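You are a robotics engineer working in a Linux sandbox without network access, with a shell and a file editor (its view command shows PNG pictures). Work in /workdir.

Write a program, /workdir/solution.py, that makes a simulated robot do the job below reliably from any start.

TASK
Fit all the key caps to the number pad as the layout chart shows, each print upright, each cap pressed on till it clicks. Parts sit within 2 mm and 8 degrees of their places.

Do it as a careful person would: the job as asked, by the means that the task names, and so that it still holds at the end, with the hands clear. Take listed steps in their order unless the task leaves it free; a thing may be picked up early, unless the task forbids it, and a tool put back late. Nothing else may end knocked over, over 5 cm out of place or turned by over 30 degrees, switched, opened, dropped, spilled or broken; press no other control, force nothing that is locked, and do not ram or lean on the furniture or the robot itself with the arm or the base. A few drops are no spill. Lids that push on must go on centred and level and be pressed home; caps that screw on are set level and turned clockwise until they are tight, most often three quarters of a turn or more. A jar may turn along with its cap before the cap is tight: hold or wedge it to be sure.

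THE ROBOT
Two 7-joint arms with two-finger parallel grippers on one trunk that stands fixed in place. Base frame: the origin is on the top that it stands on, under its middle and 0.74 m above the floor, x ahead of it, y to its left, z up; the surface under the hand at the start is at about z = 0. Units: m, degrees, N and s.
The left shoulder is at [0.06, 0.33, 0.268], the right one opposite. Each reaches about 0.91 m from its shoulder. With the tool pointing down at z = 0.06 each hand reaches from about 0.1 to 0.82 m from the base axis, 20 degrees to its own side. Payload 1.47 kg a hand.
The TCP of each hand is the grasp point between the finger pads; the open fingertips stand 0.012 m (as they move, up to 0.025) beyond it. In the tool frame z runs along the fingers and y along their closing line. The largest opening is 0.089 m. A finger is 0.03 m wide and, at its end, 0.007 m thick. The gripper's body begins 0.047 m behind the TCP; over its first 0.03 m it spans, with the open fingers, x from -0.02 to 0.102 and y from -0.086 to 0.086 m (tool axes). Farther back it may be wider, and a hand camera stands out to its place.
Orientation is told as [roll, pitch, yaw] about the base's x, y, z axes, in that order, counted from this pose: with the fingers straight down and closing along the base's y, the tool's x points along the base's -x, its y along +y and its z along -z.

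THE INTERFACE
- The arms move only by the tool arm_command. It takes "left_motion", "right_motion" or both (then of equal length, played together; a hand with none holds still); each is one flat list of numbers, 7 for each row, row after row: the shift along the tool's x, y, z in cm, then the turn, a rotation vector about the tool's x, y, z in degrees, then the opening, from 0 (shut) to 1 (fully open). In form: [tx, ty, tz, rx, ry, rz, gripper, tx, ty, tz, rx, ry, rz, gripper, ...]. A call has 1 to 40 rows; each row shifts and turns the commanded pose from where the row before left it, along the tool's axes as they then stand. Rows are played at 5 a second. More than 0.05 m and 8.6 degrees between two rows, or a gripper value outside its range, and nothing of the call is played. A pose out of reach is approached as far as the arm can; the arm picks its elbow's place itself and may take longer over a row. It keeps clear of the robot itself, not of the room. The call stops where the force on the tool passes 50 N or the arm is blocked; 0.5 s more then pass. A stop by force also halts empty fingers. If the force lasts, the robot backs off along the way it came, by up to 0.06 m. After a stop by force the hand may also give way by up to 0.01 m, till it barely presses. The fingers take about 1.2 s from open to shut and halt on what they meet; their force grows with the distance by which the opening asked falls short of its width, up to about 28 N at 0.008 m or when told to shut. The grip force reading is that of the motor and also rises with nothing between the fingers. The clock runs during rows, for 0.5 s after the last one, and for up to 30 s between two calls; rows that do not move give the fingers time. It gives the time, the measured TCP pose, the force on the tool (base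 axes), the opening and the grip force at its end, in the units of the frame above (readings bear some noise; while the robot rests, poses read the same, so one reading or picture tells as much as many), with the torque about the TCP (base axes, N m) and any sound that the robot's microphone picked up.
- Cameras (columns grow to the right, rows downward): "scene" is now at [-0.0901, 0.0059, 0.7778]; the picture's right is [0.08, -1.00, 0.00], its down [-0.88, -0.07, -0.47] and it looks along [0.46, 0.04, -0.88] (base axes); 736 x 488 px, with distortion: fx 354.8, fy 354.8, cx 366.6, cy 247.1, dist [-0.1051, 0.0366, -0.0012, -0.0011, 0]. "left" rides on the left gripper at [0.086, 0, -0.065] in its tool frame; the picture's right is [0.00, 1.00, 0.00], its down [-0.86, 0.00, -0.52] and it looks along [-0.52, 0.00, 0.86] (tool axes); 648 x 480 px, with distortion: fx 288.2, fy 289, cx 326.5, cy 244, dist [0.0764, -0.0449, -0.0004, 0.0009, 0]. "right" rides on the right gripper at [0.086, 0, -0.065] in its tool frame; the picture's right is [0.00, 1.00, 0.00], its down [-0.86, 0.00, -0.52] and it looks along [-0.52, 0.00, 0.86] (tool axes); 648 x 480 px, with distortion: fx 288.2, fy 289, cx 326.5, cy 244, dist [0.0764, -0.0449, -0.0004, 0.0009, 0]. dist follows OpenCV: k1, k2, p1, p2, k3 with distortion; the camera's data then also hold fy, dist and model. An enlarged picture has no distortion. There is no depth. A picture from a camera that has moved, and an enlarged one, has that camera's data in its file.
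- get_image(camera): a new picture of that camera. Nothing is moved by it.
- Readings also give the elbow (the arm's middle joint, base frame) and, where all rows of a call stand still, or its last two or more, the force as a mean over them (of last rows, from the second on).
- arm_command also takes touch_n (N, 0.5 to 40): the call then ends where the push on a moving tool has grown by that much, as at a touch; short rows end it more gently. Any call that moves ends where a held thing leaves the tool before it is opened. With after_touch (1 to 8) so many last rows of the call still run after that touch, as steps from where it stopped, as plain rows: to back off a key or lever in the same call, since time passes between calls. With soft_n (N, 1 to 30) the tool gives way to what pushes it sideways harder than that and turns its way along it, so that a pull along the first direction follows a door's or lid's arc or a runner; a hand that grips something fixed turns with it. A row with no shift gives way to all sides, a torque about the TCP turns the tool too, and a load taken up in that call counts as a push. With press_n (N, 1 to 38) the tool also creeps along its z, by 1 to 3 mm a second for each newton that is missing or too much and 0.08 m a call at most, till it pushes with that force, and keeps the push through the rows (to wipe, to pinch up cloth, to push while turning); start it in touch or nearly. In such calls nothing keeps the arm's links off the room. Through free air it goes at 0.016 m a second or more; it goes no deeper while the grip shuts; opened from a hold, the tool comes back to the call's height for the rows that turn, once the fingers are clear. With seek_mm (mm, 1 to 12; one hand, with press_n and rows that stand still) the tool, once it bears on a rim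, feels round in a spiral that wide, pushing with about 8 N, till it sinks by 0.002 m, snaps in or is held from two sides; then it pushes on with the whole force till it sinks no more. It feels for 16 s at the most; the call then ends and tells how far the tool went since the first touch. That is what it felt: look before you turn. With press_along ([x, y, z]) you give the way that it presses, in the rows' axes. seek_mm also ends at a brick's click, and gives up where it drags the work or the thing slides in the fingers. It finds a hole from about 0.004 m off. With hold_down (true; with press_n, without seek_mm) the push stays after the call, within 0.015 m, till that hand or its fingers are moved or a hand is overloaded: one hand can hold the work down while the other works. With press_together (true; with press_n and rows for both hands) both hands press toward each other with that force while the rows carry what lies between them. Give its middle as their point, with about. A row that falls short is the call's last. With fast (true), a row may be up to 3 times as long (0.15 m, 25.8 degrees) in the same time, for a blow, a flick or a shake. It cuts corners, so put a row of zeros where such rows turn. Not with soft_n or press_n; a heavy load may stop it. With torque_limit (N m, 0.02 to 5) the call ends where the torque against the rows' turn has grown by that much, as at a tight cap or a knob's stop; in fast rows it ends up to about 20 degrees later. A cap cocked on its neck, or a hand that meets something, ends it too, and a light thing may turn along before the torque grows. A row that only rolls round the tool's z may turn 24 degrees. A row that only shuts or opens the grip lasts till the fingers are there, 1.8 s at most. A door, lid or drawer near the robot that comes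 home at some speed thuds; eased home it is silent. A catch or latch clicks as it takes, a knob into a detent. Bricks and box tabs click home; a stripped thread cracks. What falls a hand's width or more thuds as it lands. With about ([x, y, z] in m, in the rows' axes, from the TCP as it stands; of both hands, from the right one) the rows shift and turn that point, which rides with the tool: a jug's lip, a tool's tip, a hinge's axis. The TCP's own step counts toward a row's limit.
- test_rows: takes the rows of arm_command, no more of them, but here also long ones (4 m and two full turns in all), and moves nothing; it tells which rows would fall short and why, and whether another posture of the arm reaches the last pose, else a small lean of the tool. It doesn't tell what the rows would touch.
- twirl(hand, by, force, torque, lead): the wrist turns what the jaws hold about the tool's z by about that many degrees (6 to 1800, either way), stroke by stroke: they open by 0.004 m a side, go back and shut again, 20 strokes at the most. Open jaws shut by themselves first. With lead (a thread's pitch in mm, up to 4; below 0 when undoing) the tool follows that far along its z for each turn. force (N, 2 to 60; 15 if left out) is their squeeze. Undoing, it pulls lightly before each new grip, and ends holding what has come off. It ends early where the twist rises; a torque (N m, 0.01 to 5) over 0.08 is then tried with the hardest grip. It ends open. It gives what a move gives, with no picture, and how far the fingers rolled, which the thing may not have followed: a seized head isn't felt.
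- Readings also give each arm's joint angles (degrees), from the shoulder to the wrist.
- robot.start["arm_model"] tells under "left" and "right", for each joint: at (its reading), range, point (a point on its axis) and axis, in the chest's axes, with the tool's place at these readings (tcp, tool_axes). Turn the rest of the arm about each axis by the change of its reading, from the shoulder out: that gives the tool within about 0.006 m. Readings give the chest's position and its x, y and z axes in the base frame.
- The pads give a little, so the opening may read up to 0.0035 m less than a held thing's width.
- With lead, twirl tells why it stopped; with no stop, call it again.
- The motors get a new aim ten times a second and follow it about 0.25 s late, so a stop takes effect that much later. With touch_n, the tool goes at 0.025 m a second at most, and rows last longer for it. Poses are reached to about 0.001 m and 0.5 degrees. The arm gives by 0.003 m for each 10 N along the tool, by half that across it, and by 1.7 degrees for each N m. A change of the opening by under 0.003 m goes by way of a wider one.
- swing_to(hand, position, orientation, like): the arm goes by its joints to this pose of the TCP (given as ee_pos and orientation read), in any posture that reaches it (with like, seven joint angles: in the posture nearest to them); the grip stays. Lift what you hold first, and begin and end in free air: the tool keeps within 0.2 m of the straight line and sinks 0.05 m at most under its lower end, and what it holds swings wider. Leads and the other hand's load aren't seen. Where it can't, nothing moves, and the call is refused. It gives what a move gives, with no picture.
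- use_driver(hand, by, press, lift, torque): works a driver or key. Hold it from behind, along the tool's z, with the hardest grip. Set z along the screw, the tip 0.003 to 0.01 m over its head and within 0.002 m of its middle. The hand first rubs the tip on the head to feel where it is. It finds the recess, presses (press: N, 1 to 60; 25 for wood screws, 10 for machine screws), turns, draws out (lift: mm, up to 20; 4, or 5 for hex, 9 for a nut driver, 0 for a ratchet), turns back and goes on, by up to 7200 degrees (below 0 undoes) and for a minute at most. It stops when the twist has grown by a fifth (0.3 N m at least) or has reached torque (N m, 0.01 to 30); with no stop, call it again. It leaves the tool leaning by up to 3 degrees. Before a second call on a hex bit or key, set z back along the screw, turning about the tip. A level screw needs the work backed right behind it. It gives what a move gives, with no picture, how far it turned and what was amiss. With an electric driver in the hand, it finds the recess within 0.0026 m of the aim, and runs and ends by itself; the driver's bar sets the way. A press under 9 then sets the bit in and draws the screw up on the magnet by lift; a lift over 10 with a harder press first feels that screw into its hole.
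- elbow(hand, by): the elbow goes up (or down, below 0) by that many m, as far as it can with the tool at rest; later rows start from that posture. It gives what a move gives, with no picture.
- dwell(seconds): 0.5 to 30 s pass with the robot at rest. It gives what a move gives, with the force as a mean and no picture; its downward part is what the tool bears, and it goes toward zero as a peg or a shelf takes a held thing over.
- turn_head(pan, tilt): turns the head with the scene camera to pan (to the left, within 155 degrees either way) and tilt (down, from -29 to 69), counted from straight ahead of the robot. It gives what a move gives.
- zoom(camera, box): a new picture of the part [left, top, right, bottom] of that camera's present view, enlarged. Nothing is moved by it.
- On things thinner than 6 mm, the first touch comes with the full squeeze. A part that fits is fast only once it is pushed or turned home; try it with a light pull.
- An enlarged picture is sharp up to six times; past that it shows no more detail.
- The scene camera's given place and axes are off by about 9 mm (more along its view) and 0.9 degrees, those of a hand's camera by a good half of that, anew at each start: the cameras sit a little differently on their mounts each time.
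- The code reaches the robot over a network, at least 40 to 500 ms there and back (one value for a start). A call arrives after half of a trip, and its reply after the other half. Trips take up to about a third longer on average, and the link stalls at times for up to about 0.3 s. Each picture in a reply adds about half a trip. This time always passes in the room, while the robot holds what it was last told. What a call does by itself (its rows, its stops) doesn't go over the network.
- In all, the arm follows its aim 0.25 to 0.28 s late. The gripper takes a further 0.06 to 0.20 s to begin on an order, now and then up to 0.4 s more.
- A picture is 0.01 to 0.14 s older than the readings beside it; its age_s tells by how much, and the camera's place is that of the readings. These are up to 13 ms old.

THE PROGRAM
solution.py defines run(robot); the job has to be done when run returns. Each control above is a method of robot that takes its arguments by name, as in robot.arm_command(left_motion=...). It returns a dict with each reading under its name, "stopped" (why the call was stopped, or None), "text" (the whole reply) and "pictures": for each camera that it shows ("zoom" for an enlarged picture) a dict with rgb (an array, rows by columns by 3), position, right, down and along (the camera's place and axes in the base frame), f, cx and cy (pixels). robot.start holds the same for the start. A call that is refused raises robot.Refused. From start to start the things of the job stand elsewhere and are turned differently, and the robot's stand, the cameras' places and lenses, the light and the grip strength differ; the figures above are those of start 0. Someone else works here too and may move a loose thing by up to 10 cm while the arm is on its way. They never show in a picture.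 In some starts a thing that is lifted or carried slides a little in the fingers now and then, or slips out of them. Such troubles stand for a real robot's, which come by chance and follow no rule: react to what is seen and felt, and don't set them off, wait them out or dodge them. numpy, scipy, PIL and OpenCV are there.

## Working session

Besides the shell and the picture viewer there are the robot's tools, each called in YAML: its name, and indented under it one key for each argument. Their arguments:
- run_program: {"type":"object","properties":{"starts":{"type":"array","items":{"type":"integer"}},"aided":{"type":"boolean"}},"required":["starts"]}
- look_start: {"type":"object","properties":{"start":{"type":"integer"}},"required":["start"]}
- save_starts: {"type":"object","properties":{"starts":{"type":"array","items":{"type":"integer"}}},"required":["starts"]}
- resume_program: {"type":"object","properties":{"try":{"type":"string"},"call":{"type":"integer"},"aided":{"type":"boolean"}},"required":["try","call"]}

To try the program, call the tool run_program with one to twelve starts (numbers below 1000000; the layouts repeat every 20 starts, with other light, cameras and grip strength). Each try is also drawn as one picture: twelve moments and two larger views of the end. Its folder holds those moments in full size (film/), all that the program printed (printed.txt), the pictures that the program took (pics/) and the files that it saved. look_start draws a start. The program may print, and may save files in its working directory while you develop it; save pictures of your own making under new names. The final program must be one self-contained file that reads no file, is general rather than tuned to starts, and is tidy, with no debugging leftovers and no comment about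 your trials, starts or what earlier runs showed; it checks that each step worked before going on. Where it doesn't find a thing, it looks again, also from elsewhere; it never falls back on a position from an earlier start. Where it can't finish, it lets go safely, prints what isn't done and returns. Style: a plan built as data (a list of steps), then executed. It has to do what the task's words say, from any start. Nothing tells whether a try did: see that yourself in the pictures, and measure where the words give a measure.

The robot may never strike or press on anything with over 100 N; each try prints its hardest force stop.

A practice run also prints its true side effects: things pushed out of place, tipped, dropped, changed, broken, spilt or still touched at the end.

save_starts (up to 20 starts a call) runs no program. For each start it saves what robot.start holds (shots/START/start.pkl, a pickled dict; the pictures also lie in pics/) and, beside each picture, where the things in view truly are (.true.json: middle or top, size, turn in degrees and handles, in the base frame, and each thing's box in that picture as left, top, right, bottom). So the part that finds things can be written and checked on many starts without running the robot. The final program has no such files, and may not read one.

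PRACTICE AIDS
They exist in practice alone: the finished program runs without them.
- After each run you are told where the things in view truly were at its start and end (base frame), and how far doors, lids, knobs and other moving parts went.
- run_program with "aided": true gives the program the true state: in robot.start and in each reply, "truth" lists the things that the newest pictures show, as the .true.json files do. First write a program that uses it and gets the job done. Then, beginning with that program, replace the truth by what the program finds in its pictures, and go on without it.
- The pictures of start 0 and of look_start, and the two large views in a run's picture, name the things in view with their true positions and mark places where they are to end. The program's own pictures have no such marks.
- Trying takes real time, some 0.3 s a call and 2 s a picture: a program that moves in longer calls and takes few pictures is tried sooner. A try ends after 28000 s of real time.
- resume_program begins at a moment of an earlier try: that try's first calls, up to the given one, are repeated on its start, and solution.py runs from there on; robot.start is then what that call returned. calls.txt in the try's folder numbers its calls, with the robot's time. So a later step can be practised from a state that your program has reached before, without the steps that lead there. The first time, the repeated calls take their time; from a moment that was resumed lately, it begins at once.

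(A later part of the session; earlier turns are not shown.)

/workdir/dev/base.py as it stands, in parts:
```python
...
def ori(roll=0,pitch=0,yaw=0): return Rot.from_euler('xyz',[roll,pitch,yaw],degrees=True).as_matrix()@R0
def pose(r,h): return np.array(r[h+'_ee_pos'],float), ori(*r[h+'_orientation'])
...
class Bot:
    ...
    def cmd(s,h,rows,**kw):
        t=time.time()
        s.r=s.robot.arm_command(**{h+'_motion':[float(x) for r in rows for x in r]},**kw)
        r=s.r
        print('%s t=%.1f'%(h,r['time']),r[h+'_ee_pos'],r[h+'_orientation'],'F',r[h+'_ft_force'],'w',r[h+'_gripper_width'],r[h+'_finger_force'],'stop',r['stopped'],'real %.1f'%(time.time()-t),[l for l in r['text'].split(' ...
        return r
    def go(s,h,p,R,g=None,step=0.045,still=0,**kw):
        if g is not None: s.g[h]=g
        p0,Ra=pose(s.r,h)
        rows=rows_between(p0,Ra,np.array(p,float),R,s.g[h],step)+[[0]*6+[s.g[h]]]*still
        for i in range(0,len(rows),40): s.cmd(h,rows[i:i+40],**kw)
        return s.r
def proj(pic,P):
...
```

View /workdir/v/a.png

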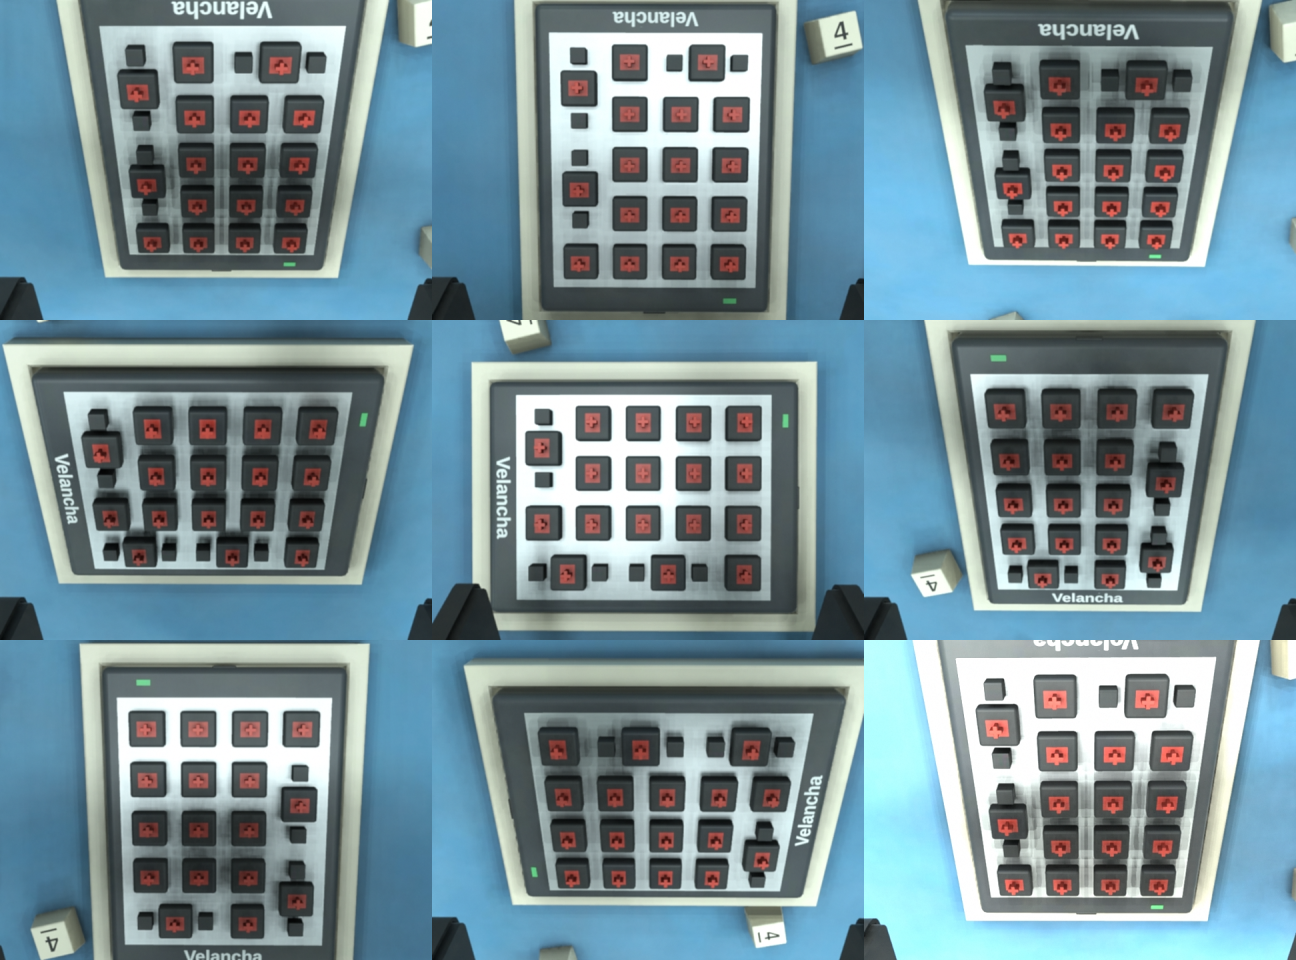

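```bash
cd /workdir; cat > dev/cal1.py <<'E'
import sys; sys.path.insert(0,'dev')
from base import *
from scipy.optimize import least_squares, linear_sum_assignment
V=pickle.load(open('runs/004_start0/views.pkl','rb'))
# key: (col,row) centre
K=[(0,0),(1,0),(2,0),(3,0),(0,1),(1,1),(2,1),(3,1.5),(0,2),(1,2),(2,2),(0,3),(1,3),(2,3),(3,3.5),(.5,4),(2,4)]
G=np.array([[2-r,1.5-c,0] for c,r in K])
def blobs(rgb):
    f=rgb.astype(np.float32); red=(f[...,0]-0.5*(f[...,1]+f[...,2]))/(f.sum(2)/3+15)
    m=(red>0.25).astype(np.uint8); m=cv2.morphologyEx(m,cv2.MORPH_CLOSE,np.ones((3,3)))
    cs,_=cv2.findContours(m,cv2.RETR_EXTERNAL,cv2.CHAIN_APPROX_NONE)
    out=[]
    for c in cs:
        M=cv2.moments(c)
        if M['m00']>60: out.append((M['m10']/M['m00'],M['m01']/M['m00']))
    return np.array(out),red
for v in V:
    v['b'],red=blobs(v['pic']['rgb'])
    P=np.array([0.35,0,0.035])+G*0.019
    q=proj(v['pic'],P); q+=v['b'].mean(0)-q.mean(0)
    i,j=linear_sum_assignment(((q[:,None]-v['b'][None])**2).sum(2)); v['i']=i; v['uv']=v['b'][j]
    p,R=pose(v['r'],v['cam']); pic=v['pic']
    Rc=np.stack([pic['right'],pic['down'],pic['along']],1)
    print(v['cam'],len(v['b']),np.round(R.T@(pic['position']-p)*1000,1),np.round(Rot.from_matrix(R.T@Rc).as_euler('xyz',degrees=True),2),pic['f'],pic['cx'],pic['cy'])
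def res(x,mask):
    x=x*mask
    out=[]
    P=np.array([0.35,0,0.035])+x[:3]*1e-3+Rot.from_rotvec(x[3:6],degrees=True).apply(G*(0.019+x[6]*1e-3))
    for v in V:
        c=x[7:16] if v['cam']=='right' else x[16:25]; pic=v['pic']
        Rc=np.stack([pic['right'],pic['down'],pic['along']],1)
        d=Rot.from_rotvec(c[3:6],degrees=True).inv().apply((P[v['i']]-pic['position'])@Rc-c[:3]*1e-3)
        uv=np.array([pic['cx'],pic['cy']])+pic['f']*(1+c[6]/100)*d[:,:2]/d[:,2:]*[1,1+c[7]/100]
        out.append((uv-v['uv']).ravel())
    return out
for name,mask in (('free',np.ones(25)),('nof',np.array([1]*7+([1]*6+[0]*3)*2))):
    s=least_squares(lambda x:np.concatenate(res(x,mask)+[x*1e-4]),np.zeros(25))
    print(name,np.round(s.x[:7],3),'\n',np.round(s.x[7:16],3),'\n',np.round(s.x[16:],3))
    for r in res(s.x,mask): r=r.reshape(-1,2); print(np.round(r.mean(0),2),np.round(r.std(0),2),end=' | ')
    print()
E
python3 dev/cal1.py
```

```text
right 17 [ 86.8  -1.  -64.8] [-31.13  -0.11  90.04] 690.1 325.4 240.4
right 17 [ 86.5  -1.  -64.6] [-31.14  -0.11  90.04] 690.1 325.4 240.4
right 17 [ 86.5  -1.1 -64.7] [-31.1   -0.21  90.05] 889.3 325.7 240.3
right 17 [ 85.1  -0.5 -65. ] [-3.130e+01 -5.000e-02  8.998e+01] 690.1 325.4 240.4
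right 17 [ 85.3   0.1 -65.3] [-31.24   0.    90.07] 610.1 325.3 240.3
right 17 [ 85.8   0.7 -65. ] [-31.15   0.16  90.02] 690.1 325.4 240.4
right 17 [ 85.5   1.3 -65. ] [-3.114e+01  8.000e-02  8.992e+01] 809.8 325.6 240.3
right 17 [ 87.    0.2 -64.9] [-3.100e+01  4.000e-02  8.997e+01] 690.1 325.4 240.4
left 17 [ 86.   -0.2 -64.2] [-31.07  -0.19  89.98] 690.1 325.4 240.4
left 17 [ 85.8  -0.5 -64.1] [-31.09  -0.11  90.15] 690.1 325.4 240.4
left 17 [ 85.9  -0.3 -64. ] [-31.1   -0.12  89.98] 889.3 325.7 240.3
left 17 [ 86.1  -0.2 -64. ] [-3.098e+01 -2.000e-02  9.003e+01] 690.1 325.4 240.4
left 17 [ 86.2  -0.5 -64. ] [-3.099e+01  8.000e-02  8.996e+01] 610.1 325.3 240.3
left 17 [ 86.6   0.2 -64. ] [-31.16   0.18  90.  ] 690.1 325.4 240.4
left 17 [ 86.9   0.5 -63.8] [-31.17   0.15  90.01] 809.8 325.6 240.3
left 17 [ 86.3   0.5 -63.8] [-3.127e+01 -6.000e-02  9.004e+01] 690.1 325.4 240.4
free [-5.587 -0.909  0.535 -0.129  0.109 -0.178  2.275] 
 [-1.211 -5.197 -7.35   0.319 -0.357  0.142 -8.513  0.159 -0.   ] 
 [ 0.335 -3.533 -1.798  0.224 -1.191  0.045 -8.135  0.121  0.   ]
[1.08 1.75] [0.66 0.77] | [0.78 2.14] [0.21 0.15] | [1.52 0.38] [0.73 0.51] | [ 1.56 -1.89] [0.57 0.47] | [ 0.55 -1.19] [0.53 0.32] | [-1.43 -1.83] [0.61 0.62] | [-1.85 -0.81] [0.28 0.43] | [-2.26  1.4 ] [0.58 0.47] | [-1.14 -1.49] [0.75 0.84] | [-1.48 -0.41] [0.23 0.32] | [-0.81 -1.67] [0.92 0.68] | [ 1.61 -1.01] [0.67 0.58] | [ 0.59 -1.73] [0.48 0.38] | [1.26 1.76] [0.58 0.83] | [1.07 2.38] [0.42 0.44] | [-1.03  2.15] [0.68 0.64] | 
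nof [-5.217 -0.907  0.261 -0.116  0.093 -0.063  0.791] 
 [-1.2   -5.129 -9.807  0.176 -0.308  0.028  0.    -0.     0.   ] 
 [ 0.159 -3.579 -3.413  0.082 -1.047 -0.071  0.     0.     0.   ]
[1.13 1.83] [0.18 0.65] | [0.93 2.4 ] [0.16 0.12] | [1.65 0.32] [0.58 0.27] | [ 1.48 -2.09] [0.11 0.26] | [ 0.75 -1.03] [0.59 0.48] | [-1.41 -2.13] [0.25 0.2 ] | [-2.04 -1.01] [0.45 0.59] | [-2.51  1.65] [0.23 0.34] | [-1.54 -1.25] [0.26 0.37] | [-1.64 -0.78] [0.21 0.27] | [-0.64 -2.13] [0.83 0.47] | [ 1.45 -0.82] [0.23 0.41] | [ 0.87 -1.93] [0.49 0.4 ] | [1.5  2.18] [0.11 0.62] | [1.08 2.58] [0.62 0.55] | [-1.    2.11] [0.29 0.64] | 
```

```bash
cd /workdir; cat > dev/cal2.py <<'E'
exec(open('dev/cal1.py').read().split('def res')[0].replace('    print(v[','    (v['))
np.set_printoptions(suppress=True,linewidth=150)
RC=np.array([[0,1,0],[-.856,0,-.517],[-.517,0,.856]]).T; RC/=np.linalg.norm(RC,axis=0)
def res(x,h,src):
    out=[]
    P=np.array([0.35,0,0.035])+x[:3]*1e-3+Rot.from_rotvec(x[3:6],degrees=True).apply(G*(0.019+x[6]*1e-3))
    for v in V:
        if v['cam']!=h: continue
        c=x[7:]; pic=v['pic']
        if src=='cam':
            Rc=np.stack([pic['right'],pic['down'],pic['along']],1); pc=pic['position']
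        else:
            p,R=pose(v['r'],h); Rc=R@RC; pc=p+R@[.086,0,-.065]
        d=Rot.from_rotvec(c[3:6],degrees=True).inv().apply((P[v['i']]-pc)@Rc-c[:3]*1e-3)
        uv=np.array([pic['cx'],pic['cy']])+pic['f']*d[:,:2]/d[:,2:]
        out.append((uv-v['uv']).ravel())
    return out
for h in ('right','left'):
  for src in ('cam','tool'):
    s=least_squares(lambda x:np.concatenate(res(x,h,src)+[x*1e-4]),np.zeros(13))
    print(h,src,np.round(s.x[:7],3),np.round(s.x[7:],3))
    for r in res(s.x,h,src): r=r.reshape(-1,2); print(np.round(r.mean(0),2),np.round(r.std(0),2),end=' | ')
    print()
E
python3 dev/cal2.py
```

```text
right cam [-5.538 -1.355  0.849 -0.112  0.022  0.101  0.143] [-1.659 -4.419 -4.345  0.259 -0.195 -0.18 ]
[-0.05  0.38] [0.1  0.22] | [-0.21 -0.09] [0.16 0.19] | [-0.02 -0.2 ] [0.13 0.11] | [ 0.06 -0.42] [0.08 0.13] | [-0.39 -0.23] [0.16 0.18] | [ 0.89 -0.47] [0.14 0.28] | [-0.08  0.38] [0.1  0.15] | [-0.23  0.61] [0.15 0.13] | 
right tool [-5.136  0.072  0.856 -0.003  0.07   0.006  0.45 ] [-0.651 -4.949 -7.1    0.179 -0.52  -0.152]
[ 0.16 -0.31] [0.12 0.3 ] | [0.02 0.2 ] [0.12 0.2 ] | [-0.79 -0.87] [0.32 0.12] | [-0.59  0.46] [0.25 0.11] | [ 1.08 -1.02] [0.31 0.28] | [-0.69 -0.49] [0.2  0.25] | [1.64 0.94] [0.2  0.25] | [-0.76  1.07] [0.18 0.29] | 
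left cam [-4.64  -0.503  0.23  -0.117  0.034 -0.109  0.172] [-0.514 -2.82   2.     0.255 -0.825  0.091]
[ 0.06 -0.22] [0.1  0.25] | [-0.03  0.37] [0.16 0.2 ] | [ 0.36 -0.77] [0.1  0.17] | [-0.28  0.2 ] [0.1  0.18] | [-0.34 -1.06] [0.14 0.2 ] | [0.09 0.38] [0.1  0.26] | [-0.78  0.85] [0.26 0.2 ] | [0.9  0.21] [0.11 0.27] | 
left tool [-4.957  0.126  0.504  0.122  0.033  0.161  0.305] [-0.989 -3.037  1.229  0.396 -0.681 -0.127]
[ 0.11 -0.59] [0.1  0.19] | [-1.47  0.1 ] [0.12 0.17] | [ 0.11 -0.13] [0.17 0.2 ] | [-0.17  1.08] [0.3  0.26] | [ 0.08 -0.15] [0.25 0.2 ] | [0.42 0.62] [0.1  0.21] | [-0.05  0.04] [0.37 0.4 ] | [ 0.96 -0.95] [0.1  0.16] | 
```

```bash
cd /workdir; cat > dev/cal3.py <<'E'
import sys; sys.path.insert(0,'dev')
from base import *
np.set_printoptions(suppress=True,linewidth=150)
V=pickle.load(open('runs/004_start0/views.pkl','rb'))
a=np.radians(31.13)
RC=np.array([[0,1,0],[-np.cos(a),0,-np.sin(a)],[-np.sin(a),0,np.cos(a)]]).T
for v in V:
    p,R=pose(v['r'],v['cam']); pic=v['pic']
    Rc=np.stack([pic['right'],pic['down'],pic['along']],1)
    print(v['cam'],np.round((pic['position']-p-R@[.086,0,-.065])*1000,2),np.round(Rot.from_matrix(Rc@(R@RC).T).as_rotvec(degrees=True),2))
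for s in range(6):
    r=pickle.load(open(f'shots/{s}/start.pkl','rb'))
    for h in ('right','left'):
        p,R=pose(r,h); pic=r['pictures'][h]
        Rc=np.stack([pic['right'],pic['down'],pic['along']],1)
        print(s,h,np.round((pic['position']-p-R@[.086,0,-.065])*1000,2),np.round(Rot.from_matrix(Rc@(R@RC).T).as_rotvec(degrees=True),2),pic['f'],pic['fy'],pic['cx'],pic['cy'], r['pictures']['scene']['f'],r['pictures']['scene']['position'])
E
python3 dev/cal3.py
```

```text
right [-0.8 -1.  -0.2] [-0.11 -0.   -0.04]
right [-0.59 -1.   -0.14] [-0.12 -0.01  0.01]
right [-0.41 -1.12 -0.35] [-0.19  0.03 -0.08]
right [-0.54 -0.87  0.  ] [-0.17  0.05  0.02]
right [ 0.1  -0.73 -0.04] [-0.11  0.03 -0.06]
right [-0.21 -0.67 -0.05] [-0.16  0.02 -0.02]
right [-0.48 -1.3  -0.19] [-0.11  0.01  0.05]
right [-0.19 -0.96 -0.1 ] [-0.13  0.04  0.03]
left [ 0.04 -0.24 -0.85] [-0.19  0.06  0.02]
left [-0.23 -0.54 -0.86] [-0.16  0.04 -0.09]
left [ 0.28 -0.28 -0.98] [-0.12  0.03  0.  ]
left [ 0.19 -0.13 -1.  ] [-0.15 -0.02 -0.03]
left [ 0.49 -0.63 -0.8 ] [-0.14  0.09 -0.01]
left [ 0.59 -0.25 -1.05] [-0.18  0.03  0.  ]
left [ 1.23 -0.46 -0.8 ] [-0.14  0.04 -0.06]
left [ 0.47  0.3  -1.2 ] [-0.14  0.06 -0.03]
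0 right [-0.9 -0.7 -0.3] [-0.15  0.01 -0.05] 288.2 289.0 326.5 244.0 354.8 [-0.0901  0.0059  0.7778]
0 left [ 0.21 -0.3  -1.05] [-0.08 -0.02  0.02] 288.2 289.0 326.5 244.0 354.8 [-0.0901  0.0059  0.7778]
1 right [-1.1 -0.2 -0.1] [-0.03  0.06 -0.01] 288.2 289.0 326.5 244.0 341.4 [-0.0885  0.0011  0.7791]
1 left [ 0.2 -0.4 -1.2] [-0.02  0.02 -0.02] 288.2 289.0 326.5 244.0 341.4 [-0.0885  0.0011  0.7791]
2 right [-1.  -0.1 -0.1] [-0.02  0.04  0.02] 288.2 289.0 326.5 244.0 352.0 [-0.0891  0.0072  0.7788]
2 left [-0.5 -0.3 -0.9] [-0.01  0.05  0.03] 288.2 289.0 326.5 244.0 352.0 [-0.0891  0.0072  0.7788]
3 right [0.6 0.6 0.1] [-0.07 -0.02 -0.1 ] 288.2 289.0 326.5 244.0 381.9 [-0.0891  0.0028  0.7785]
3 left [-0.7  0.5 -1.4] [-0.08 -0.01 -0.11] 288.2 289.0 326.5 244.0 381.9 [-0.0891  0.0028  0.7785]
4 right [-1.2  0.5 -0.4] [0.   0.05 0.04] 288.2 289.0 326.5 244.0 384.7 [-0.0887  0.0046  0.779 ]
4 left [-0.8 -0.6 -1.3] [0.01 0.07 0.04] 288.2 289.0 326.5 244.0 384.7 [-0.0887  0.0046  0.779 ]
5 right [-0.  -0.8 -0.1] [0.03 0.05 0.05] 288.2 289.0 326.5 244.0 366.1 [-0.0877  0.002   0.7798]
5 left [ 0.1  0.2 -1.3] [0.03 0.03 0.04] 288.2 289.0 326.5 244.0 366.1 [-0.0877  0.002   0.7798]
```

```bash
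cd /workdir; cat dev/base.py > solution.py; cat >> solution.py <<'E'
def run(robot):
    b=Bot(robot); V=[]; h='right'
    def z(cam,box,tag):
        r=robot.zoom(camera=cam,box=[float(x) for x in box]); p=r['pictures']['zoom']
        V.append(dict(tag=tag,cam=cam,pic=p,r={k:v for k,v in b.r.items() if k not in('pictures','truth')},box=box,truth=r.get('truth'))); return r
    def fine(p,R,g=None,tol=0.0005):
        b.go(h,p,R,g)
        for i in range(5):
            if np.linalg.norm(pose(b.r,h)[0]-p)<tol: break
            b.go(h,p,R)
    b.go('left',[0.3,0.45,0.33],ori())
    b.go(h,[0.3,-0.12,0.10],ori())
    print('creep')
    for i in range(14): b.cmd(h,[[0.02,0,0,0,0,0,1]])
    print('tips')
    for g in (1,0.6,0.3,0.18,0):
        b.go(h,[0.36,-0.12,0.05],ori(),g,still=5)
        r=b.cmd(h,[[0,0,0.2,0,0,0,g]]*16,touch_n=2); 
        if g==1: print(r['text'])
        b.cmd(h,[[0]*6+[g]]*3)
    R=ori(0,0,44-180)
    b.go(h,[0.257,-0.145,0.08],R,0.35)
    fine([0.257,-0.145,0.06],R)
    z(h,[272,250,380,330],'above')
    fine([0.257,-0.145,0.014+0.012+0.024-0.004],R)
    z(h,[272,270,380,350],'around')
    b.cmd(h,[[0]*6+[0]]*2)
    z(h,[272,270,380,350],'grip')
    b.go(h,[0.257,-0.145,0.09],R)
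    z(h,[272,270,380,350],'lift')
    R=ori(0,0,-180)
    S=np.array([0.3449-0.01905,0.0001-0.5*0.01905,0])
    fine(S+[0,0,0.08],R)
    z(h,[272,250,380,330],'over')
    fine(S+[0,0,0.072],R)
    z(h,[272,250,380,330],'over')
    r=b.cmd(h,[[0,0,0.1,0,0,0,0]]*16,touch_n=1.5); print(r['text'][-500:])
    z(h,[272,270,380,350],'touch')
    print(z('scene',[325,195,447,276],'touch')['truth'])
    for i in range(12):
        r=b.cmd(h,[[0,0,0.1,0,0,0,0]]+[[0]*7]*2)
        if abs(r[h+'_ft_force'][2])>25: break
    z(h,[272,270,380,350],'pressed')
    b.cmd(h,[[0]*6+[0.25]]*2)
    b.go(h,S+[0,0,0.085],R,0.25)
    print(z(h,[272,230,380,310],'after')['truth'])
    pickle.dump(V,open('views.pkl','wb'))
E
cat > dev/show.py <<'E'
import sys,pickle,cv2,numpy as np
V=pickle.load(open(sys.argv[1],'rb'))
idx=eval(sys.argv[2]) if len(sys.argv)>2 else range(len(V))
n=int(sys.argv[3]) if len(sys.argv)>3 else 3
w=1296//n; hh=w*480//648
ims=[]
for i in idx:
    v=V[i]; im=cv2.resize(v['pic']['rgb'][:,:,::-1],(w,hh),interpolation=cv2.INTER_AREA); cv2.putText(im,f"{i} {v['tag']}",(5,18),0,0.55,(0,255,255),1); ims.append(im)
while len(ims)%n: ims.append(ims[0]*0)
cv2.imwrite('v/a.png',np.vstack([np.hstack(ims[i:i+n]) for i in range(0,len(ims),n)]))
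E
```

```text
(no output)
```

run_program:
  starts: [0]
  aided: true

```text
start 0: the program ran to its end; ended at 113 s after 82 calls; force stops 0; side effects: none; picture: runs/005_start0/film.png
truly, at the start (base frame, m): key cap middle [0.31, 0.343, 0.006], turned -60.0 degrees; key cap middle [0.452, 0.304, 0.02], turned -134.0 degrees; key cap middle [0.351, -0.198, 0.02], turned -80.0 degrees; key cap middle [0.485, 0.055, 0.02], turned 170.0 degrees; key cap middle [0.216, -0.202, 0.02], turned 74.0 degrees; key cap middle [0.286, 0.184, 0.02], turned -43.0 degrees; key cap middle [0.224, 0.034, 0.02], turned 55.0 degrees; key cap middle [0.204, -0.017, 0.02], turned 121.0 degrees; key cap middle [0.295, 0.071, 0.02], turned 104.0 degrees; key cap middle [0.343, 0.239, 0.02], turned -81.0 degrees; key cap middle [0.477, -0.041, 0.02], turned -62.0 degrees; key cap middle [0.461, 0.202, 0.02], turned -111.0 degrees; key cap middle [0.399, 0.102, 0.02], turned -80.0 degrees; key cap middle [0.257, -0.145, 0.02], turned -46.0 degrees; key cap middle [0.265, -0.318, 0.02], turned -67.0 degrees; key cap middle [0.163, -0.093, 0.008], turned 96.0 degrees
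truly, at the end (base frame, m): key cap middle [0.31, 0.343, 0.006], turned -60.0 degrees; key cap middle [0.452, 0.304, 0.02], turned -134.0 degrees; key cap middle [0.351, -0.198, 0.02], turned -80.0 degrees; key cap middle [0.485, 0.055, 0.02], turned 170.0 degrees; key cap middle [0.216, -0.202, 0.02], turned 74.0 degrees; key cap middle [0.286, 0.184, 0.02], turned -43.0 degrees; key cap middle [0.224, 0.034, 0.02], turned 55.0 degrees; key cap middle [0.204, -0.017, 0.02], turned 121.0 degrees; key cap middle [0.295, 0.071, 0.02], turned 104.0 degrees; key cap middle [0.343, 0.239, 0.02], turned -81.0 degrees; key cap middle [0.477, -0.041, 0.02], turned -62.0 degrees; key cap middle [0.461, 0.202, 0.02], turned -111.0 degrees; key cap middle [0.399, 0.102, 0.02], turned -81.0 degrees; key cap middle [0.256, -0.091, 0.02], turned -47.0 degrees; key cap middle [0.265, -0.318, 0.02], turned -67.0 degrees; key cap middle [0.163, -0.093, 0.008], turned 96.0 degrees
, 26.0] w 0.0 22.7 stop None real 5.0 []
right t=111.1 [0.3274, -0.0071, 0.0635] [0.1, -0.1, -179.7] F [0.4, -1.3, 0.0] w 0.0213 0.0 stop None real 6.2 []
right t=112.2 [0.3232, -0.0113, 0.0725] [0.0, -0.1, 179.7] F [0.3, -0.4, 0.0] w 0.0219 0.1 stop None real 2.3 []
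[{'name': 'key cap', 'centre': [0.31, 0.343, 0.006], 'size': [0.018, 0.018, 0.012], 'yaw': -60.0, 'tilt': 0, 'foot_top_z': [0.0, 0.013]}, {'name': 'key cap', 'centre': [0.452, 0.304, 0.02], 'size': [0.018, 0.018, 0.012], 'yaw': -134.0, 'tilt': 0, 'foot_top_z': [0.014, 0.027]}, {'name': 'key cap', 'centre': [0.351, -0.198, 0.02], 'size': [0.018, 0.018, 0.012], 'yaw': -80.0, 'tilt': 0, 'foot_top_z': [0.014, 0.027]}, {'name': 'key cap', 'centre': [0.485, 0.055, 0.02], 'size': [0.018, 0.018, 0.012], 'yaw': 170.0, 'tilt': 0, 'foot_top_z': [0.014, 0.027]}, {'name': 'key cap', 'centre': [0.216, -0.202, 0.02], 'size': [0.018, 0.018, 0.012], 'yaw': 74.0, 'tilt': 0, 'foot_top_z': [0.014, 0.027]}, {'name': 'key cap', 'centre': [0.286, 0.184, 0.02], 'size': [0.018, 0.018, 0.012], 'yaw': -43.0, 'tilt': 0, 'foot_top_z': [0.014, 0.027]}, {'name': 'key cap', 'centre': [0.224, 0.034, 0.02], 'size': [0.018, 0.018, 0.012], 'yaw': 55.0, 'tilt': 0, 'foot_top_z': [0.014, 0.027]}, {'name': 'key cap', 'centre': [0.204, -0.017, 0.02], 'size': [0.018, 0.037, 0.012], 'yaw': 121.0, 'tilt': 0, 'foot_top_z': [0.014, 0.027]}, {'name': 'key cap', 'centre': [0.295, 0.071, 0.02], 'size': [0.018, 0.018, 0.012], 'yaw': 104.0, 'tilt': 0, 'foot_top_z': [0.014, 0.027]}, {'name': 'key cap', 'centre': [0.343, 0.239, 0.02], 'size': [0.018, 0.018, 0.012], 'yaw': -81.0, 'tilt': 0, 'foot_top_z': [0.014, 0.027]}, {'name': 'key cap', 'centre': [0.477, -0.041, 0.02], 'size': [0.018, 0.018, 0.012], 'yaw': -62.0, 'tilt': 0, 'foot_top_z': [0.014, 0.027]}, {'name': 'key cap', 'centre': [0.461, 0.202, 0.02], 'size': [0.018, 0.018, 0.012], 'yaw': -111.0, 'tilt': 0, 'foot_top_z': [0.014, 0.027]}, {'name': 'key cap', 'centre': [0.399, 0.102, 0.02], 'size': [0.018, 0.018, 0.012], 'yaw': -81.0, 'tilt': 0, 'foot_top_z': [0.014,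 0.027]}, {'name': 'key cap', 'centre': [0.256, -0.091, 0.02], 'size': [0.018, 0.018, 0.012], 'yaw': -47.0, 'tilt': 0, 'foot_top_z': [0.014, 0.027]}, {'name': 'key cap', 'centre': [0.265, -0.318, 0.02], 'size': [0.018, 0.037, 0.012], 'yaw': -67.0, 'tilt': 0, 'foot_top_z': [0.014, 0.027]}, {'name': 'key cap', 'centre': [0.163, -0.093, 0.008], 'size': [0.037, 0.018, 0.012], 'yaw': 96.0, 'tilt': 97, 'foot_top_z': [-0.002, 0.018]}]
```

```bash
cd /workdir; grep -v "^\[{" runs/005_start0/printed.txt | grep -v "^left_\|^right_\|^chest\|^head" | cut -c7-150 | sed 's/ real .*\[/ [/'; python3 dev/show.py runs/005_start0/views.pkl
```

```text
=2.5 [0.3016, 0.45, 0.3318] [0.0, -0.1, 0.0] F [-0.7, 0.0, 0.0] w 0.0889 0.0 stop None []
t=4.6 [0.3017, -0.121, 0.0995] [0.0, 0.0, 0.0] F [0.2, -0.4, 0.0] w 0.0889 0.1 stop None []

t=5.7 [0.3017, -0.1201, 0.0995] [0.0, 0.0, 0.0] F [-0.3, 0.1, -0.4] w 0.0889 0.1 stop None []
t=6.7 [0.3005, -0.1203, 0.0995] [0.0, 0.0, 0.0] F [-0.5, 0.0, -0.5] w 0.0889 0.2 stop None []
t=7.8 [0.3006, -0.1203, 0.0995] [0.0, 0.0, 0.0] F [-0.3, -0.1, 0.2] w 0.0889 0.1 stop None []
t=8.9 [0.3006, -0.1203, 0.0995] [0.0, 0.0, 0.0] F [0.2, 0.3, 0.0] w 0.0889 0.1 stop None []
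t=9.9 [0.3006, -0.1203, 0.0995] [0.0, 0.0, 0.0] F [0.2, 0.4, 0.3] w 0.0889 0.0 stop None []
t=11.1 [0.2995, -0.1206, 0.0993] [0.0, 0.0, 0.0] F [0.4, 0.5, -0.3] w 0.0889 0.1 stop None []
t=12.1 [0.2994, -0.1207, 0.098] [0.0, 0.0, 0.0] F [0.3, -0.8, -0.2] w 0.0889 0.0 stop None []
t=13.1 [0.2985, -0.1205, 0.0983] [0.0, 0.0, 0.0] F [-0.2, -0.3, 0.2] w 0.0889 0.0 stop None []
t=14.2 [0.2986, -0.1206, 0.0982] [0.0, 0.0, 0.0] F [-0.4, 0.5, 0.6] w 0.0889 0.0 stop None []
t=15.2 [0.2986, -0.1206, 0.0993] [0.0, 0.0, 0.0] F [-0.7, 0.3, 0.2] w 0.0889 0.0 stop None []
t=16.3 [0.2984, -0.1197, 0.0991] [0.0, 0.0, 0.0] F [0.0, 0.5, -1.0] w 0.0889 0.1 stop None []
t=17.3 [0.2974, -0.1198, 0.0993] [0.0, 0.0, 0.0] F [0.6, 0.3, -0.4] w 0.0889 0.0 stop None []
t=18.4 [0.2975, -0.1188, 0.0991] [0.0, 0.0, 0.0] F [-0.8, -0.1, -0.8] w 0.0889 0.1 stop None []
t=19.5 [0.2975, -0.1188, 0.0992] [0.0, 0.0, 0.0] F [1.0, -0.3, -0.3] w 0.0889 0.1 stop None []

t=21.8 [0.3604, -0.1212, 0.049] [0.0, 0.0, 0.0] F [-0.2, 0.0, -0.4] w 0.0889 0.1 stop None []
t=25.5 [0.3594, -0.1216, 0.0264] [0.0, 0.0, 0.0] F [0.5, 0.3, 0.8] w 0.0889 0.0 stop stopped in row 15 (right hand): the force on the tool chang
25.5
joints allow a turn about the tool's z of: [360.0, -30.0]
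d in row 15 (right hand): the force on the tool changed by as much as was asked; the commanded pose now lies on the row's line, as far along as 
t=27.0 [0.3594, -0.1216, 0.0264] [0.0, 0.0, 0.0] F [-0.4, -0.3, -0.5] w 0.0889 0.2 stop None []
t=29.1 [0.3599, -0.1197, 0.0506] [0.0, 0.1, 0.0] F [-0.3, -0.4, 0.9] w 0.0528 0.0 stop None []
t=31.6 [0.3606, -0.1188, 0.0363] [0.0, 0.1, 0.0] F [0.7, 0.1, 1.4] w 0.0528 0.0 stop stopped in row 9 (right hand): the force on the tool change
t=33.1 [0.3607, -0.1186, 0.0363] [0.0, 0.1, 0.0] F [0.1, -0.3, 1.2] w 0.0528 0.0 stop None []
t=35.2 [0.3607, -0.121, 0.0493] [0.0, 0.1, 0.0] F [0.0, -1.2, 1.0] w 0.0267 0.1 stop None []
t=37.6 [0.3605, -0.1212, 0.0393] [0.0, 0.1, 0.0] F [-1.2, -0.5, 0.6] w 0.0267 0.1 stop stopped in row 8 (right hand): the force on the tool chan
t=39.0 [0.3605, -0.1212, 0.0393] [0.0, 0.0, 0.0] F [0.8, 0.2, 0.7] w 0.0267 0.0 stop None []
t=41.1 [0.3595, -0.119, 0.0495] [0.0, 0.1, 0.0] F [0.2, -0.3, 0.0] w 0.0158 0.0 stop None []
t=43.5 [0.3593, -0.1196, 0.0393] [0.0, 0.0, 0.0] F [-0.6, -0.5, 1.0] w 0.0158 0.1 stop stopped in row 7 (right hand): the force on the tool chan
t=44.9 [0.3593, -0.1196, 0.0393] [0.0, 0.0, 0.0] F [0.2, -0.6, -1.0] w 0.0155 0.1 stop None []
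t=46.9 [0.3604, -0.1201, 0.0508] [0.0, 0.0, 0.0] F [0.3, -0.9, 0.6] w 0.0 22.4 stop None []
t=49.4 [0.36, -0.1194, 0.0386] [0.0, 0.0, 0.0] F [-0.2, -0.4, 0.8] w 0.0 22.0 stop stopped in row 8 (right hand): the force on the tool changed 
t=50.9 [0.36, -0.1195, 0.0386] [0.0, 0.0, 0.0] F [-0.6, 0.9, 0.2] w 0.0 22.0 stop None []
t=55.3 [0.2569, -0.1459, 0.0783] [0.1, 0.0, -136.1] F [0.5, 0.2, 0.3] w 0.0308 0.1 stop None []
t=56.3 [0.2575, -0.1448, 0.0614] [0.1, -0.1, -136.0] F [-0.2, -0.4, -0.2] w 0.0308 0.2 stop None []
t=57.4 [0.2562, -0.1451, 0.0597] [-0.2, 0.3, -135.9] F [-0.2, -0.4, 0.2] w 0.0308 0.0 stop None []
t=58.4 [0.2574, -0.1437, 0.0598] [0.1, 0.0, -136.0] F [-0.2, 0.1, 0.8] w 0.0308 0.0 stop None []
t=59.5 [0.2574, -0.146, 0.0597] [0.2, 0.0, -136.0] F [-0.1, -0.3, 1.1] w 0.0308 0.0 stop None []
t=60.6 [0.2573, -0.1447, 0.0595] [0.2, 0.0, -136.0] F [-0.3, -0.1, -0.2] w 0.0308 0.0 stop None []
t=61.6 [0.2561, -0.145, 0.0605] [-0.5, -0.1, -135.9] F [-0.5, -0.5, 1.1] w 0.0308 0.1 stop None []
t=63.2 [0.2571, -0.1457, 0.0458] [0.1, 0.0, -136.0] F [0.0, 0.2, 0.0] w 0.0308 0.1 stop None []
t=64.2 [0.2566, -0.1459, 0.0458] [0.2, 0.0, -136.0] F [0.3, 0.6, 0.2] w 0.0308 0.1 stop None []
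t=65.3 [0.2575, -0.1448, 0.0456] [0.2, 0.0, -135.9] F [0.2, 0.8, 0.3] w 0.0308 0.0 stop None []
t=66.4 [0.2574, -0.145, 0.0464] [-0.6, -0.1, -136.0] F [0.1, 0.8, -0.5] w 0.0308 0.1 stop None []
t=67.5 [0.2564, -0.144, 0.0466] [0.2, 0.0, -136.4] F [-0.3, -0.1, -0.6] w 0.0308 0.1 stop None []
t=68.5 [0.2563, -0.145, 0.0455] [0.1, 0.0, -136.0] F [0.8, 0.3, -0.1] w 0.0308 0.0 stop None []
t=70.8 [0.2563, -0.145, 0.0455] [0.1, 0.0, -136.0] F [-0.5, 0.0, -0.1] w 0.0 22.6 stop None []
t=72.9 [0.2572, -0.1444, 0.089] [-0.1, 0.1, -135.9] F [0.0, -0.4, 0.4] w 0.0309 0.0 stop None []
t=75.5 [0.3274, -0.0099, 0.0786] [0.0, -0.2, -179.9] F [0.9, 0.5, -0.5] w 0.0309 0.1 stop None []
t=76.6 [0.3252, -0.0093, 0.0816] [-0.1, 0.4, -179.9] F [-0.2, -1.1, 0.3] w 0.0309 0.1 stop None []
t=77.6 [0.3255, -0.0092, 0.0805] [0.0, -0.2, -179.9] F [0.6, -0.2, 0.2] w 0.0309 0.1 stop None []
t=78.6 [0.3253, -0.0093, 0.0803] [0.0, -0.2, 179.6] F [-0.2, 0.3, 0.1] w 0.0309 0.0 stop None []
t=79.7 [0.3254, -0.0094, 0.0802] [-0.1, 0.3, -179.9] F [-0.6, 0.6, -0.8] w 0.0309 0.1 stop None []
t=81.2 [0.3263, -0.0089, 0.0725] [0.0, -0.2, -179.9] F [0.4, -0.2, -0.9] w 0.0309 0.0 stop None []
t=82.3 [0.3261, -0.0104, 0.0713] [0.0, -0.2, -179.9] F [0.1, -0.5, -0.1] w 0.0309 0.1 stop None []
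t=83.4 [0.3257, -0.0093, 0.0726] [0.0, 0.3, -179.9] F [-0.7, -0.8, -0.3] w 0.0309 0.0 stop None []
t=84.5 [0.326, -0.0092, 0.0727] [0.0, -0.2, 179.6] F [-0.9, -0.3, -0.1] w 0.0309 0.1 stop None []
t=85.5 [0.3258, -0.0102, 0.0712] [0.0, 0.3, -179.9] F [0.0, -0.3, -0.7] w 0.0309 0.0 stop None []
t=86.5 [0.3261, -0.0087, 0.0724] [-0.1, -0.2, -179.9] F [0.6, 0.6, -0.5] w 0.0309 0.0 stop None []
t=89.9 [0.3258, -0.0085, 0.0634] [0.0, -0.2, -179.9] F [-0.4, -0.2, 0.8] w 0.0 22.7 stop stopped in row 10 (right hand): the force on the tool c
dth: 0.0
joints allow a turn about the tool's z of: [120.0, -270.0]
d in row 10 (right hand): the force on the tool changed by as much as was asked; the commanded pose now lies on the row's line, as far along as 
t=92.3 [0.326, -0.0084, 0.0634] [0.0, -0.2, -179.9] F [-1.0, -0.9, 2.0] w 0.0 22.8 stop None []
t=93.9 [0.326, -0.0084, 0.0634] [0.0, -0.2, -179.9] F [-0.2, -0.7, 3.1] w 0.0 22.9 stop None []
t=95.4 [0.3262, -0.0083, 0.0633] [-0.1, -0.2, -179.8] F [-1.8, -0.1, 6.9] w 0.0 23.3 stop None []
t=96.8 [0.3262, -0.0082, 0.0633] [-0.1, 0.0, -179.9] F [-1.1, -1.1, 9.4] w 0.0 22.4 stop None []
t=98.2 [0.3262, -0.0082, 0.0633] [-0.1, 0.0, -179.9] F [-1.3, -1.5, 9.9] w 0.0 22.5 stop None []
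t=99.7 [0.3263, -0.0082, 0.0633] [-0.1, 0.0, -179.9] F [-1.9, -4.1, 13.6] w 0.0 22.8 stop None []
t=101.1 [0.3265, -0.0081, 0.0632] [0.0, 0.0, -179.8] F [-3.4, -4.3, 16.8] w 0.0 22.9 stop None []
t=102.6 [0.3268, -0.0076, 0.0632] [0.0, 0.0, -179.9] F [-3.3, -4.4, 17.1] w 0.0 23.1 stop None []
t=104.0 [0.327, -0.0073, 0.0632] [0.0, 0.1, -179.9] F [-3.5, -4.5, 21.2] w 0.0 23.2 stop None []
t=105.5 [0.3271, -0.0072, 0.0632] [0.0, 0.0, -179.8] F [-4.8, -6.1, 21.8] w 0.0 22.6 stop None []
t=107.0 [0.3272, -0.0071, 0.0632] [0.1, 0.0, -179.8] F [-5.9, -6.7, 22.9] w 0.0 22.9 stop None []
t=108.4 [0.3273, -0.007, 0.0631] [0.0, 0.0, -179.8] F [-7.3, -6.4, 26.0] w 0.0 22.7 stop None []
t=111.1 [0.3274, -0.0071, 0.0635] [0.1, -0.1, -179.7] F [0.4, -1.3, 0.0] w 0.0213 0.0 stop None []
t=112.2 [0.3232, -0.0113, 0.0725] [0.0, -0.1, 179.7] F [0.3, -0.4, 0.0] w 0.0219 0.1 stop None []
```

View /workdir/v/a.png

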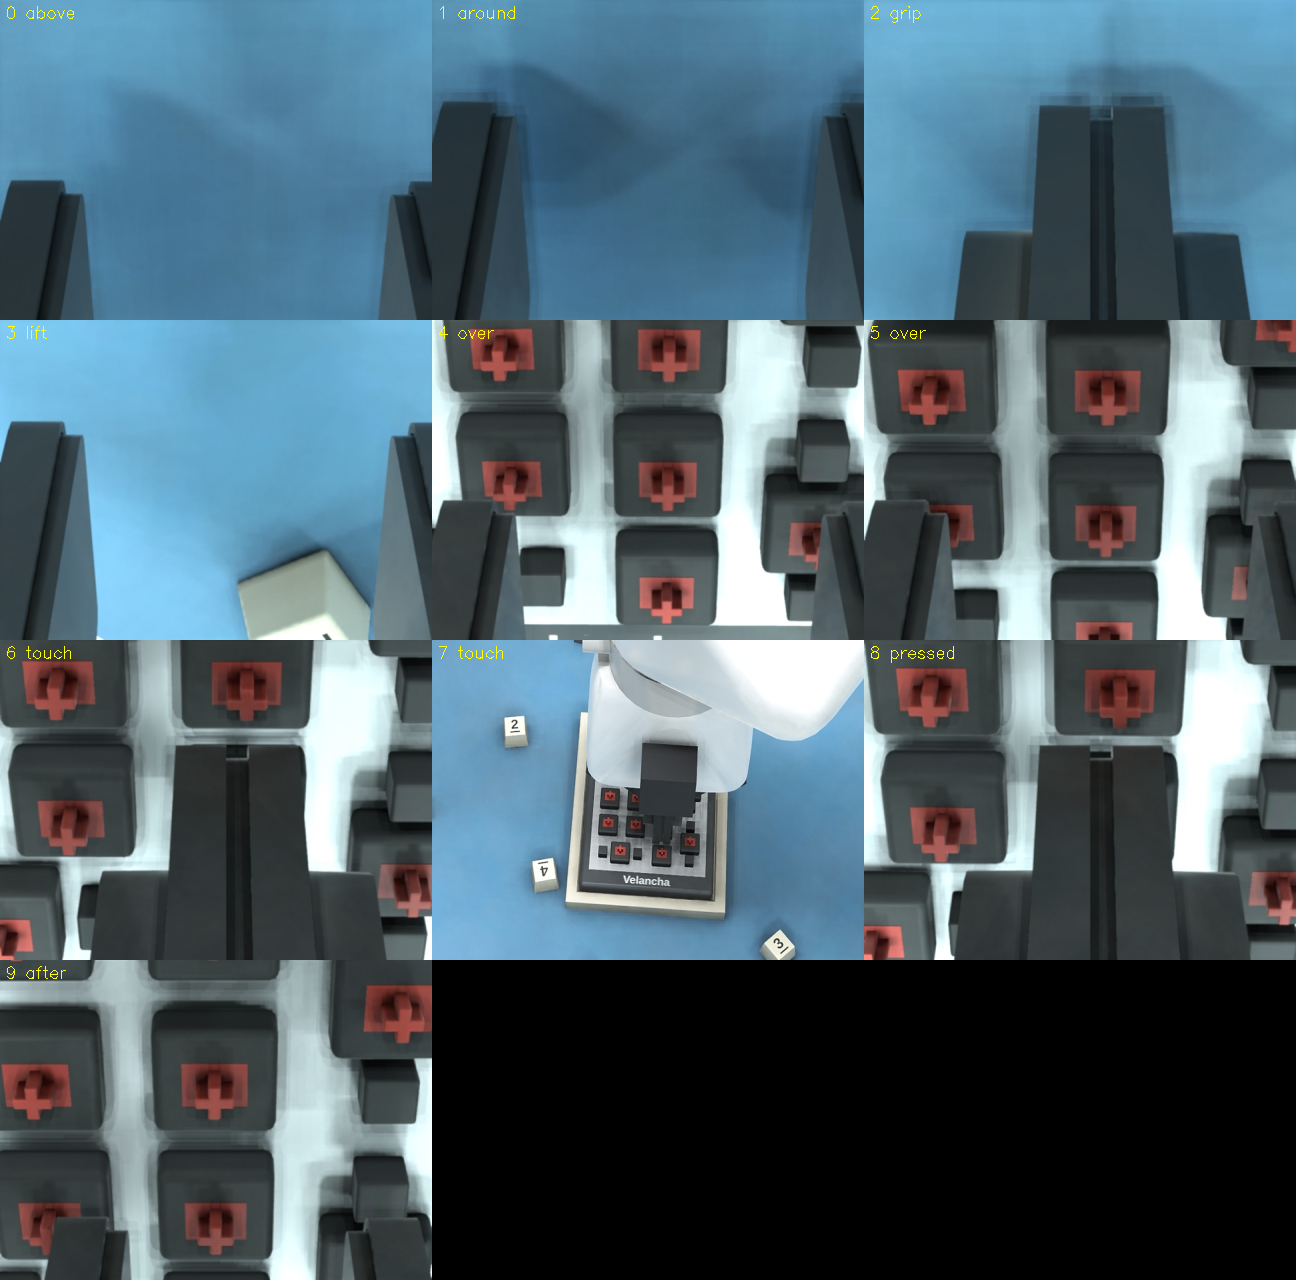

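```bash
cd /workdir; grep "^stopped in" runs/005_start0/printed.txt | head -1; cat > dev/base.py <<'E'
import numpy as np, cv2, time, pickle, os
from scipy.spatial.transform import Rotation as Rot
R0=np.diag([-1.,1.,-1.])
def ori(roll=0,pitch=0,yaw=0): return Rot.from_euler('xyz',[roll,pitch,yaw],degrees=True).as_matrix()@R0
def pose(r,h): return np.array(r[h+'_ee_pos'],float), ori(*r[h+'_orientation'])
def rows_between(p0,Ra,p1,Rb,g,step=0.045,turn=8.0,nmin=1):
    rv=Rot.from_matrix(Ra.T@Rb).as_rotvec(degrees=True)
    n=max(nmin,int(np.ceil(np.linalg.norm(p1-p0)/step)),int(np.ceil(np.linalg.norm(rv)/turn)))
    out=[];R=Ra
    for i in range(n):
        out.append(list(R.T@(p1-p0)/n*100)+list(rv/n)+[g])
        R=R@Rot.from_rotvec(rv/n,degrees=True).as_matrix()
    return out
class Bot:
    def __init__(s,robot):
        s.robot=robot; s.r=robot.start; s.g={'left':1.,'right':1.}; s.V=[]
        s.c={h:pose(s.r,h) for h in s.g}; s.seen=set(s.r)
    def cmd(s,h,rows,quiet=False,**kw):
        s.r=r=s.robot.arm_command(**{h+'_motion':[float(x) for r in rows for x in r]},**kw)
        p,R=s.c[h]
        for w in rows:
            p=p+R@np.array(w[:3])/100; R=R@Rot.from_rotvec(w[3:6],degrees=True).as_matrix()
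        s.g[h]=rows[-1][6]
        m,Rm=pose(r,h)
        if r['stopped'] or 'press_n' in kw:
            p=p+R[:,2]*(R[:,2]@(m-p))
        s.c[h]=(p,R)
        extra=[l for l in r['text'].split('\n') if not l.startswith(('left','right','time','chest','head'))]
        if not quiet or extra: print('%s %.1f'%(h[0],r['time']),np.round(m*1000,1),'e',np.round((m-p)*1000,1),r[h+'_orientation'],'F',r[h+'_ft_force'],'w',r[h+'_gripper_width'],r[h+'_finger_force'],[e[:200] for e in extra] or '')
        return r
    def go(s,h,p,R,g=None,step=0.045,still=0,**kw):
        if g is None: g=s.g[h]
        p0,Ra=s.c[h]
        rows=rows_between(p0,Ra,np.array(p,float),R,g,step)+[[0]*6+[g]]*still
        for i in range(0,len(rows),40): s.cmd(h,rows[i:i+40],**kw)
        return s.r
    def fine(s,h,p,R,g=None,tol=0.0005,gain=0.6,quiet=True):
        p=np.array(p,float)
        s.go(h,p,R,g,quiet=quiet)
        for i in range(8):
            e=p-pose(s.r,h)[0]
            if np.linalg.norm(e)<tol*1.4: break
            s.go(h,s.c[h][0]+gain*e,R,quiet=quiet)
        print('fine',i,np.round(e*1000,1))
    def z(s,cam,box,tag):
        r=s.robot.zoom(camera=cam,box=[float(x) for x in box]); p=r['pictures']['zoom']
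        s.V.append(dict(tag=tag,cam=cam,pic=p,r={k:v for k,v in s.r.items() if k not in('pictures','truth')},box=box,truth=r.get('truth'))); return r
    def save(s): pickle.dump(s.V,open('views.pkl','wb'))
def near(r,xy):
    t=min(r['truth'],key=lambda t:np.hypot(t['centre'][0]-xy[0],t['centre'][1]-xy[1])); return t
def proj(pic,P):
    d=np.asarray(P,float)-pic['position']
    x=d@pic['right']/(d@pic['along']); y=d@pic['down']/(d@pic['along'])
    k=pic.get('dist')
    if k is not None:
        r2=x*x+y*y; s=1+k[0]*r2+k[1]*r2*r2
        x,y=x*s+2*k[2]*x*y+k[3]*(r2+2*x*x), y*s+k[2]*(r2+2*y*y)+2*k[3]*x*y
    return np.stack([pic['cx']+pic['f']*x,pic['cy']+pic.get('fy',pic['f'])*y],-1)
E
cat dev/base.py > solution.py; cat >> solution.py <<'E'
def run(robot):
    b=Bot(robot); h='right'
    b.go('left',[0.3,0.45,0.33],ori())
    B=[272,260,380,340]
    def do(idx,col,row,off,depth,mode):
        print('=== cap',idx,off,depth,mode)
        t=robot.start['truth'][idx]
        for k in range(2):
            yaw=(t['yaw']+90)%180-180; R=ori(0,0,yaw)
            flip=round((yaw-t['yaw']-90)/180)%2
            b.go(h,t['centre'][:2]+[0.09],R,0.33,quiet=True)
            t=near(b.z(h,[218,180,434,340],'above'),t['centre'])
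        b.fine(h,t['centre'][:2]+[0.014+0.0125+0.0253-depth],R)
        b.cmd(h,[[0]*6+[0]]*2)
        b.z(h,B,'grip')
        b.go(h,t['centre'][:2]+[0.09],R)
        R=ori(0,0,-180 if flip else 0)
        S=np.array([0.3449+(2-row)*0.01905+off[0],0.0001+(1.5-col)*0.01905+off[1],0])
        b.go(h,S+[0,0,0.09],R)
        b.fine(h,S+[0,0,0.079],R)
        print(near(b.z(h,B,'over'),S))
        r=b.cmd(h,[[0,0,0.1,0,0,0,0]]*20,touch_n=2)
        print(near(b.z(h,B,'touch'),S))
        if mode=='press':
            for i in range(12):
                r=b.cmd(h,[[0,0,0.1,0,0,0,0]]+[[0]*7]*2)
                if abs(r[h+'_ft_force'][2])>20: break
            print(near(b.z(h,B,'pressed'),S))
        b.cmd(h,[[0]*6+[0.25]]*2)
        b.go(h,S+[0,0,0.088],R,0.25)
        print(near(b.z(h,[272,230,380,310],'after'),S))
        if mode=='release':
            b.go(h,S+[0,0,0.078],R,0,still=3)
            r=b.cmd(h,[[0,0,0.1,0,0,0,0]]*20,touch_n=2)
            for i in range(12):
                r=b.cmd(h,[[0,0,0.1,0,0,0,0]]+[[0]*7]*2)
                if abs(r[h+'_ft_force'][2])>20: break
            b.go(h,S+[0,0,0.088],R,0.25)
            print(near(b.z(h,[272,230,380,310],'after'),S))
    do(2,2,0,(0,0),0.005,'press')
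    do(4,0,1,(0,0),0.004,'release')
    do(6,2,2,(0.002,0),0.005,'press')
    b.save()
E
```

```text
stopped in row 15 (right hand): the force on the tool changed by as much as was asked; the commanded pose now lies on the row's line, as far along as the tool got
```

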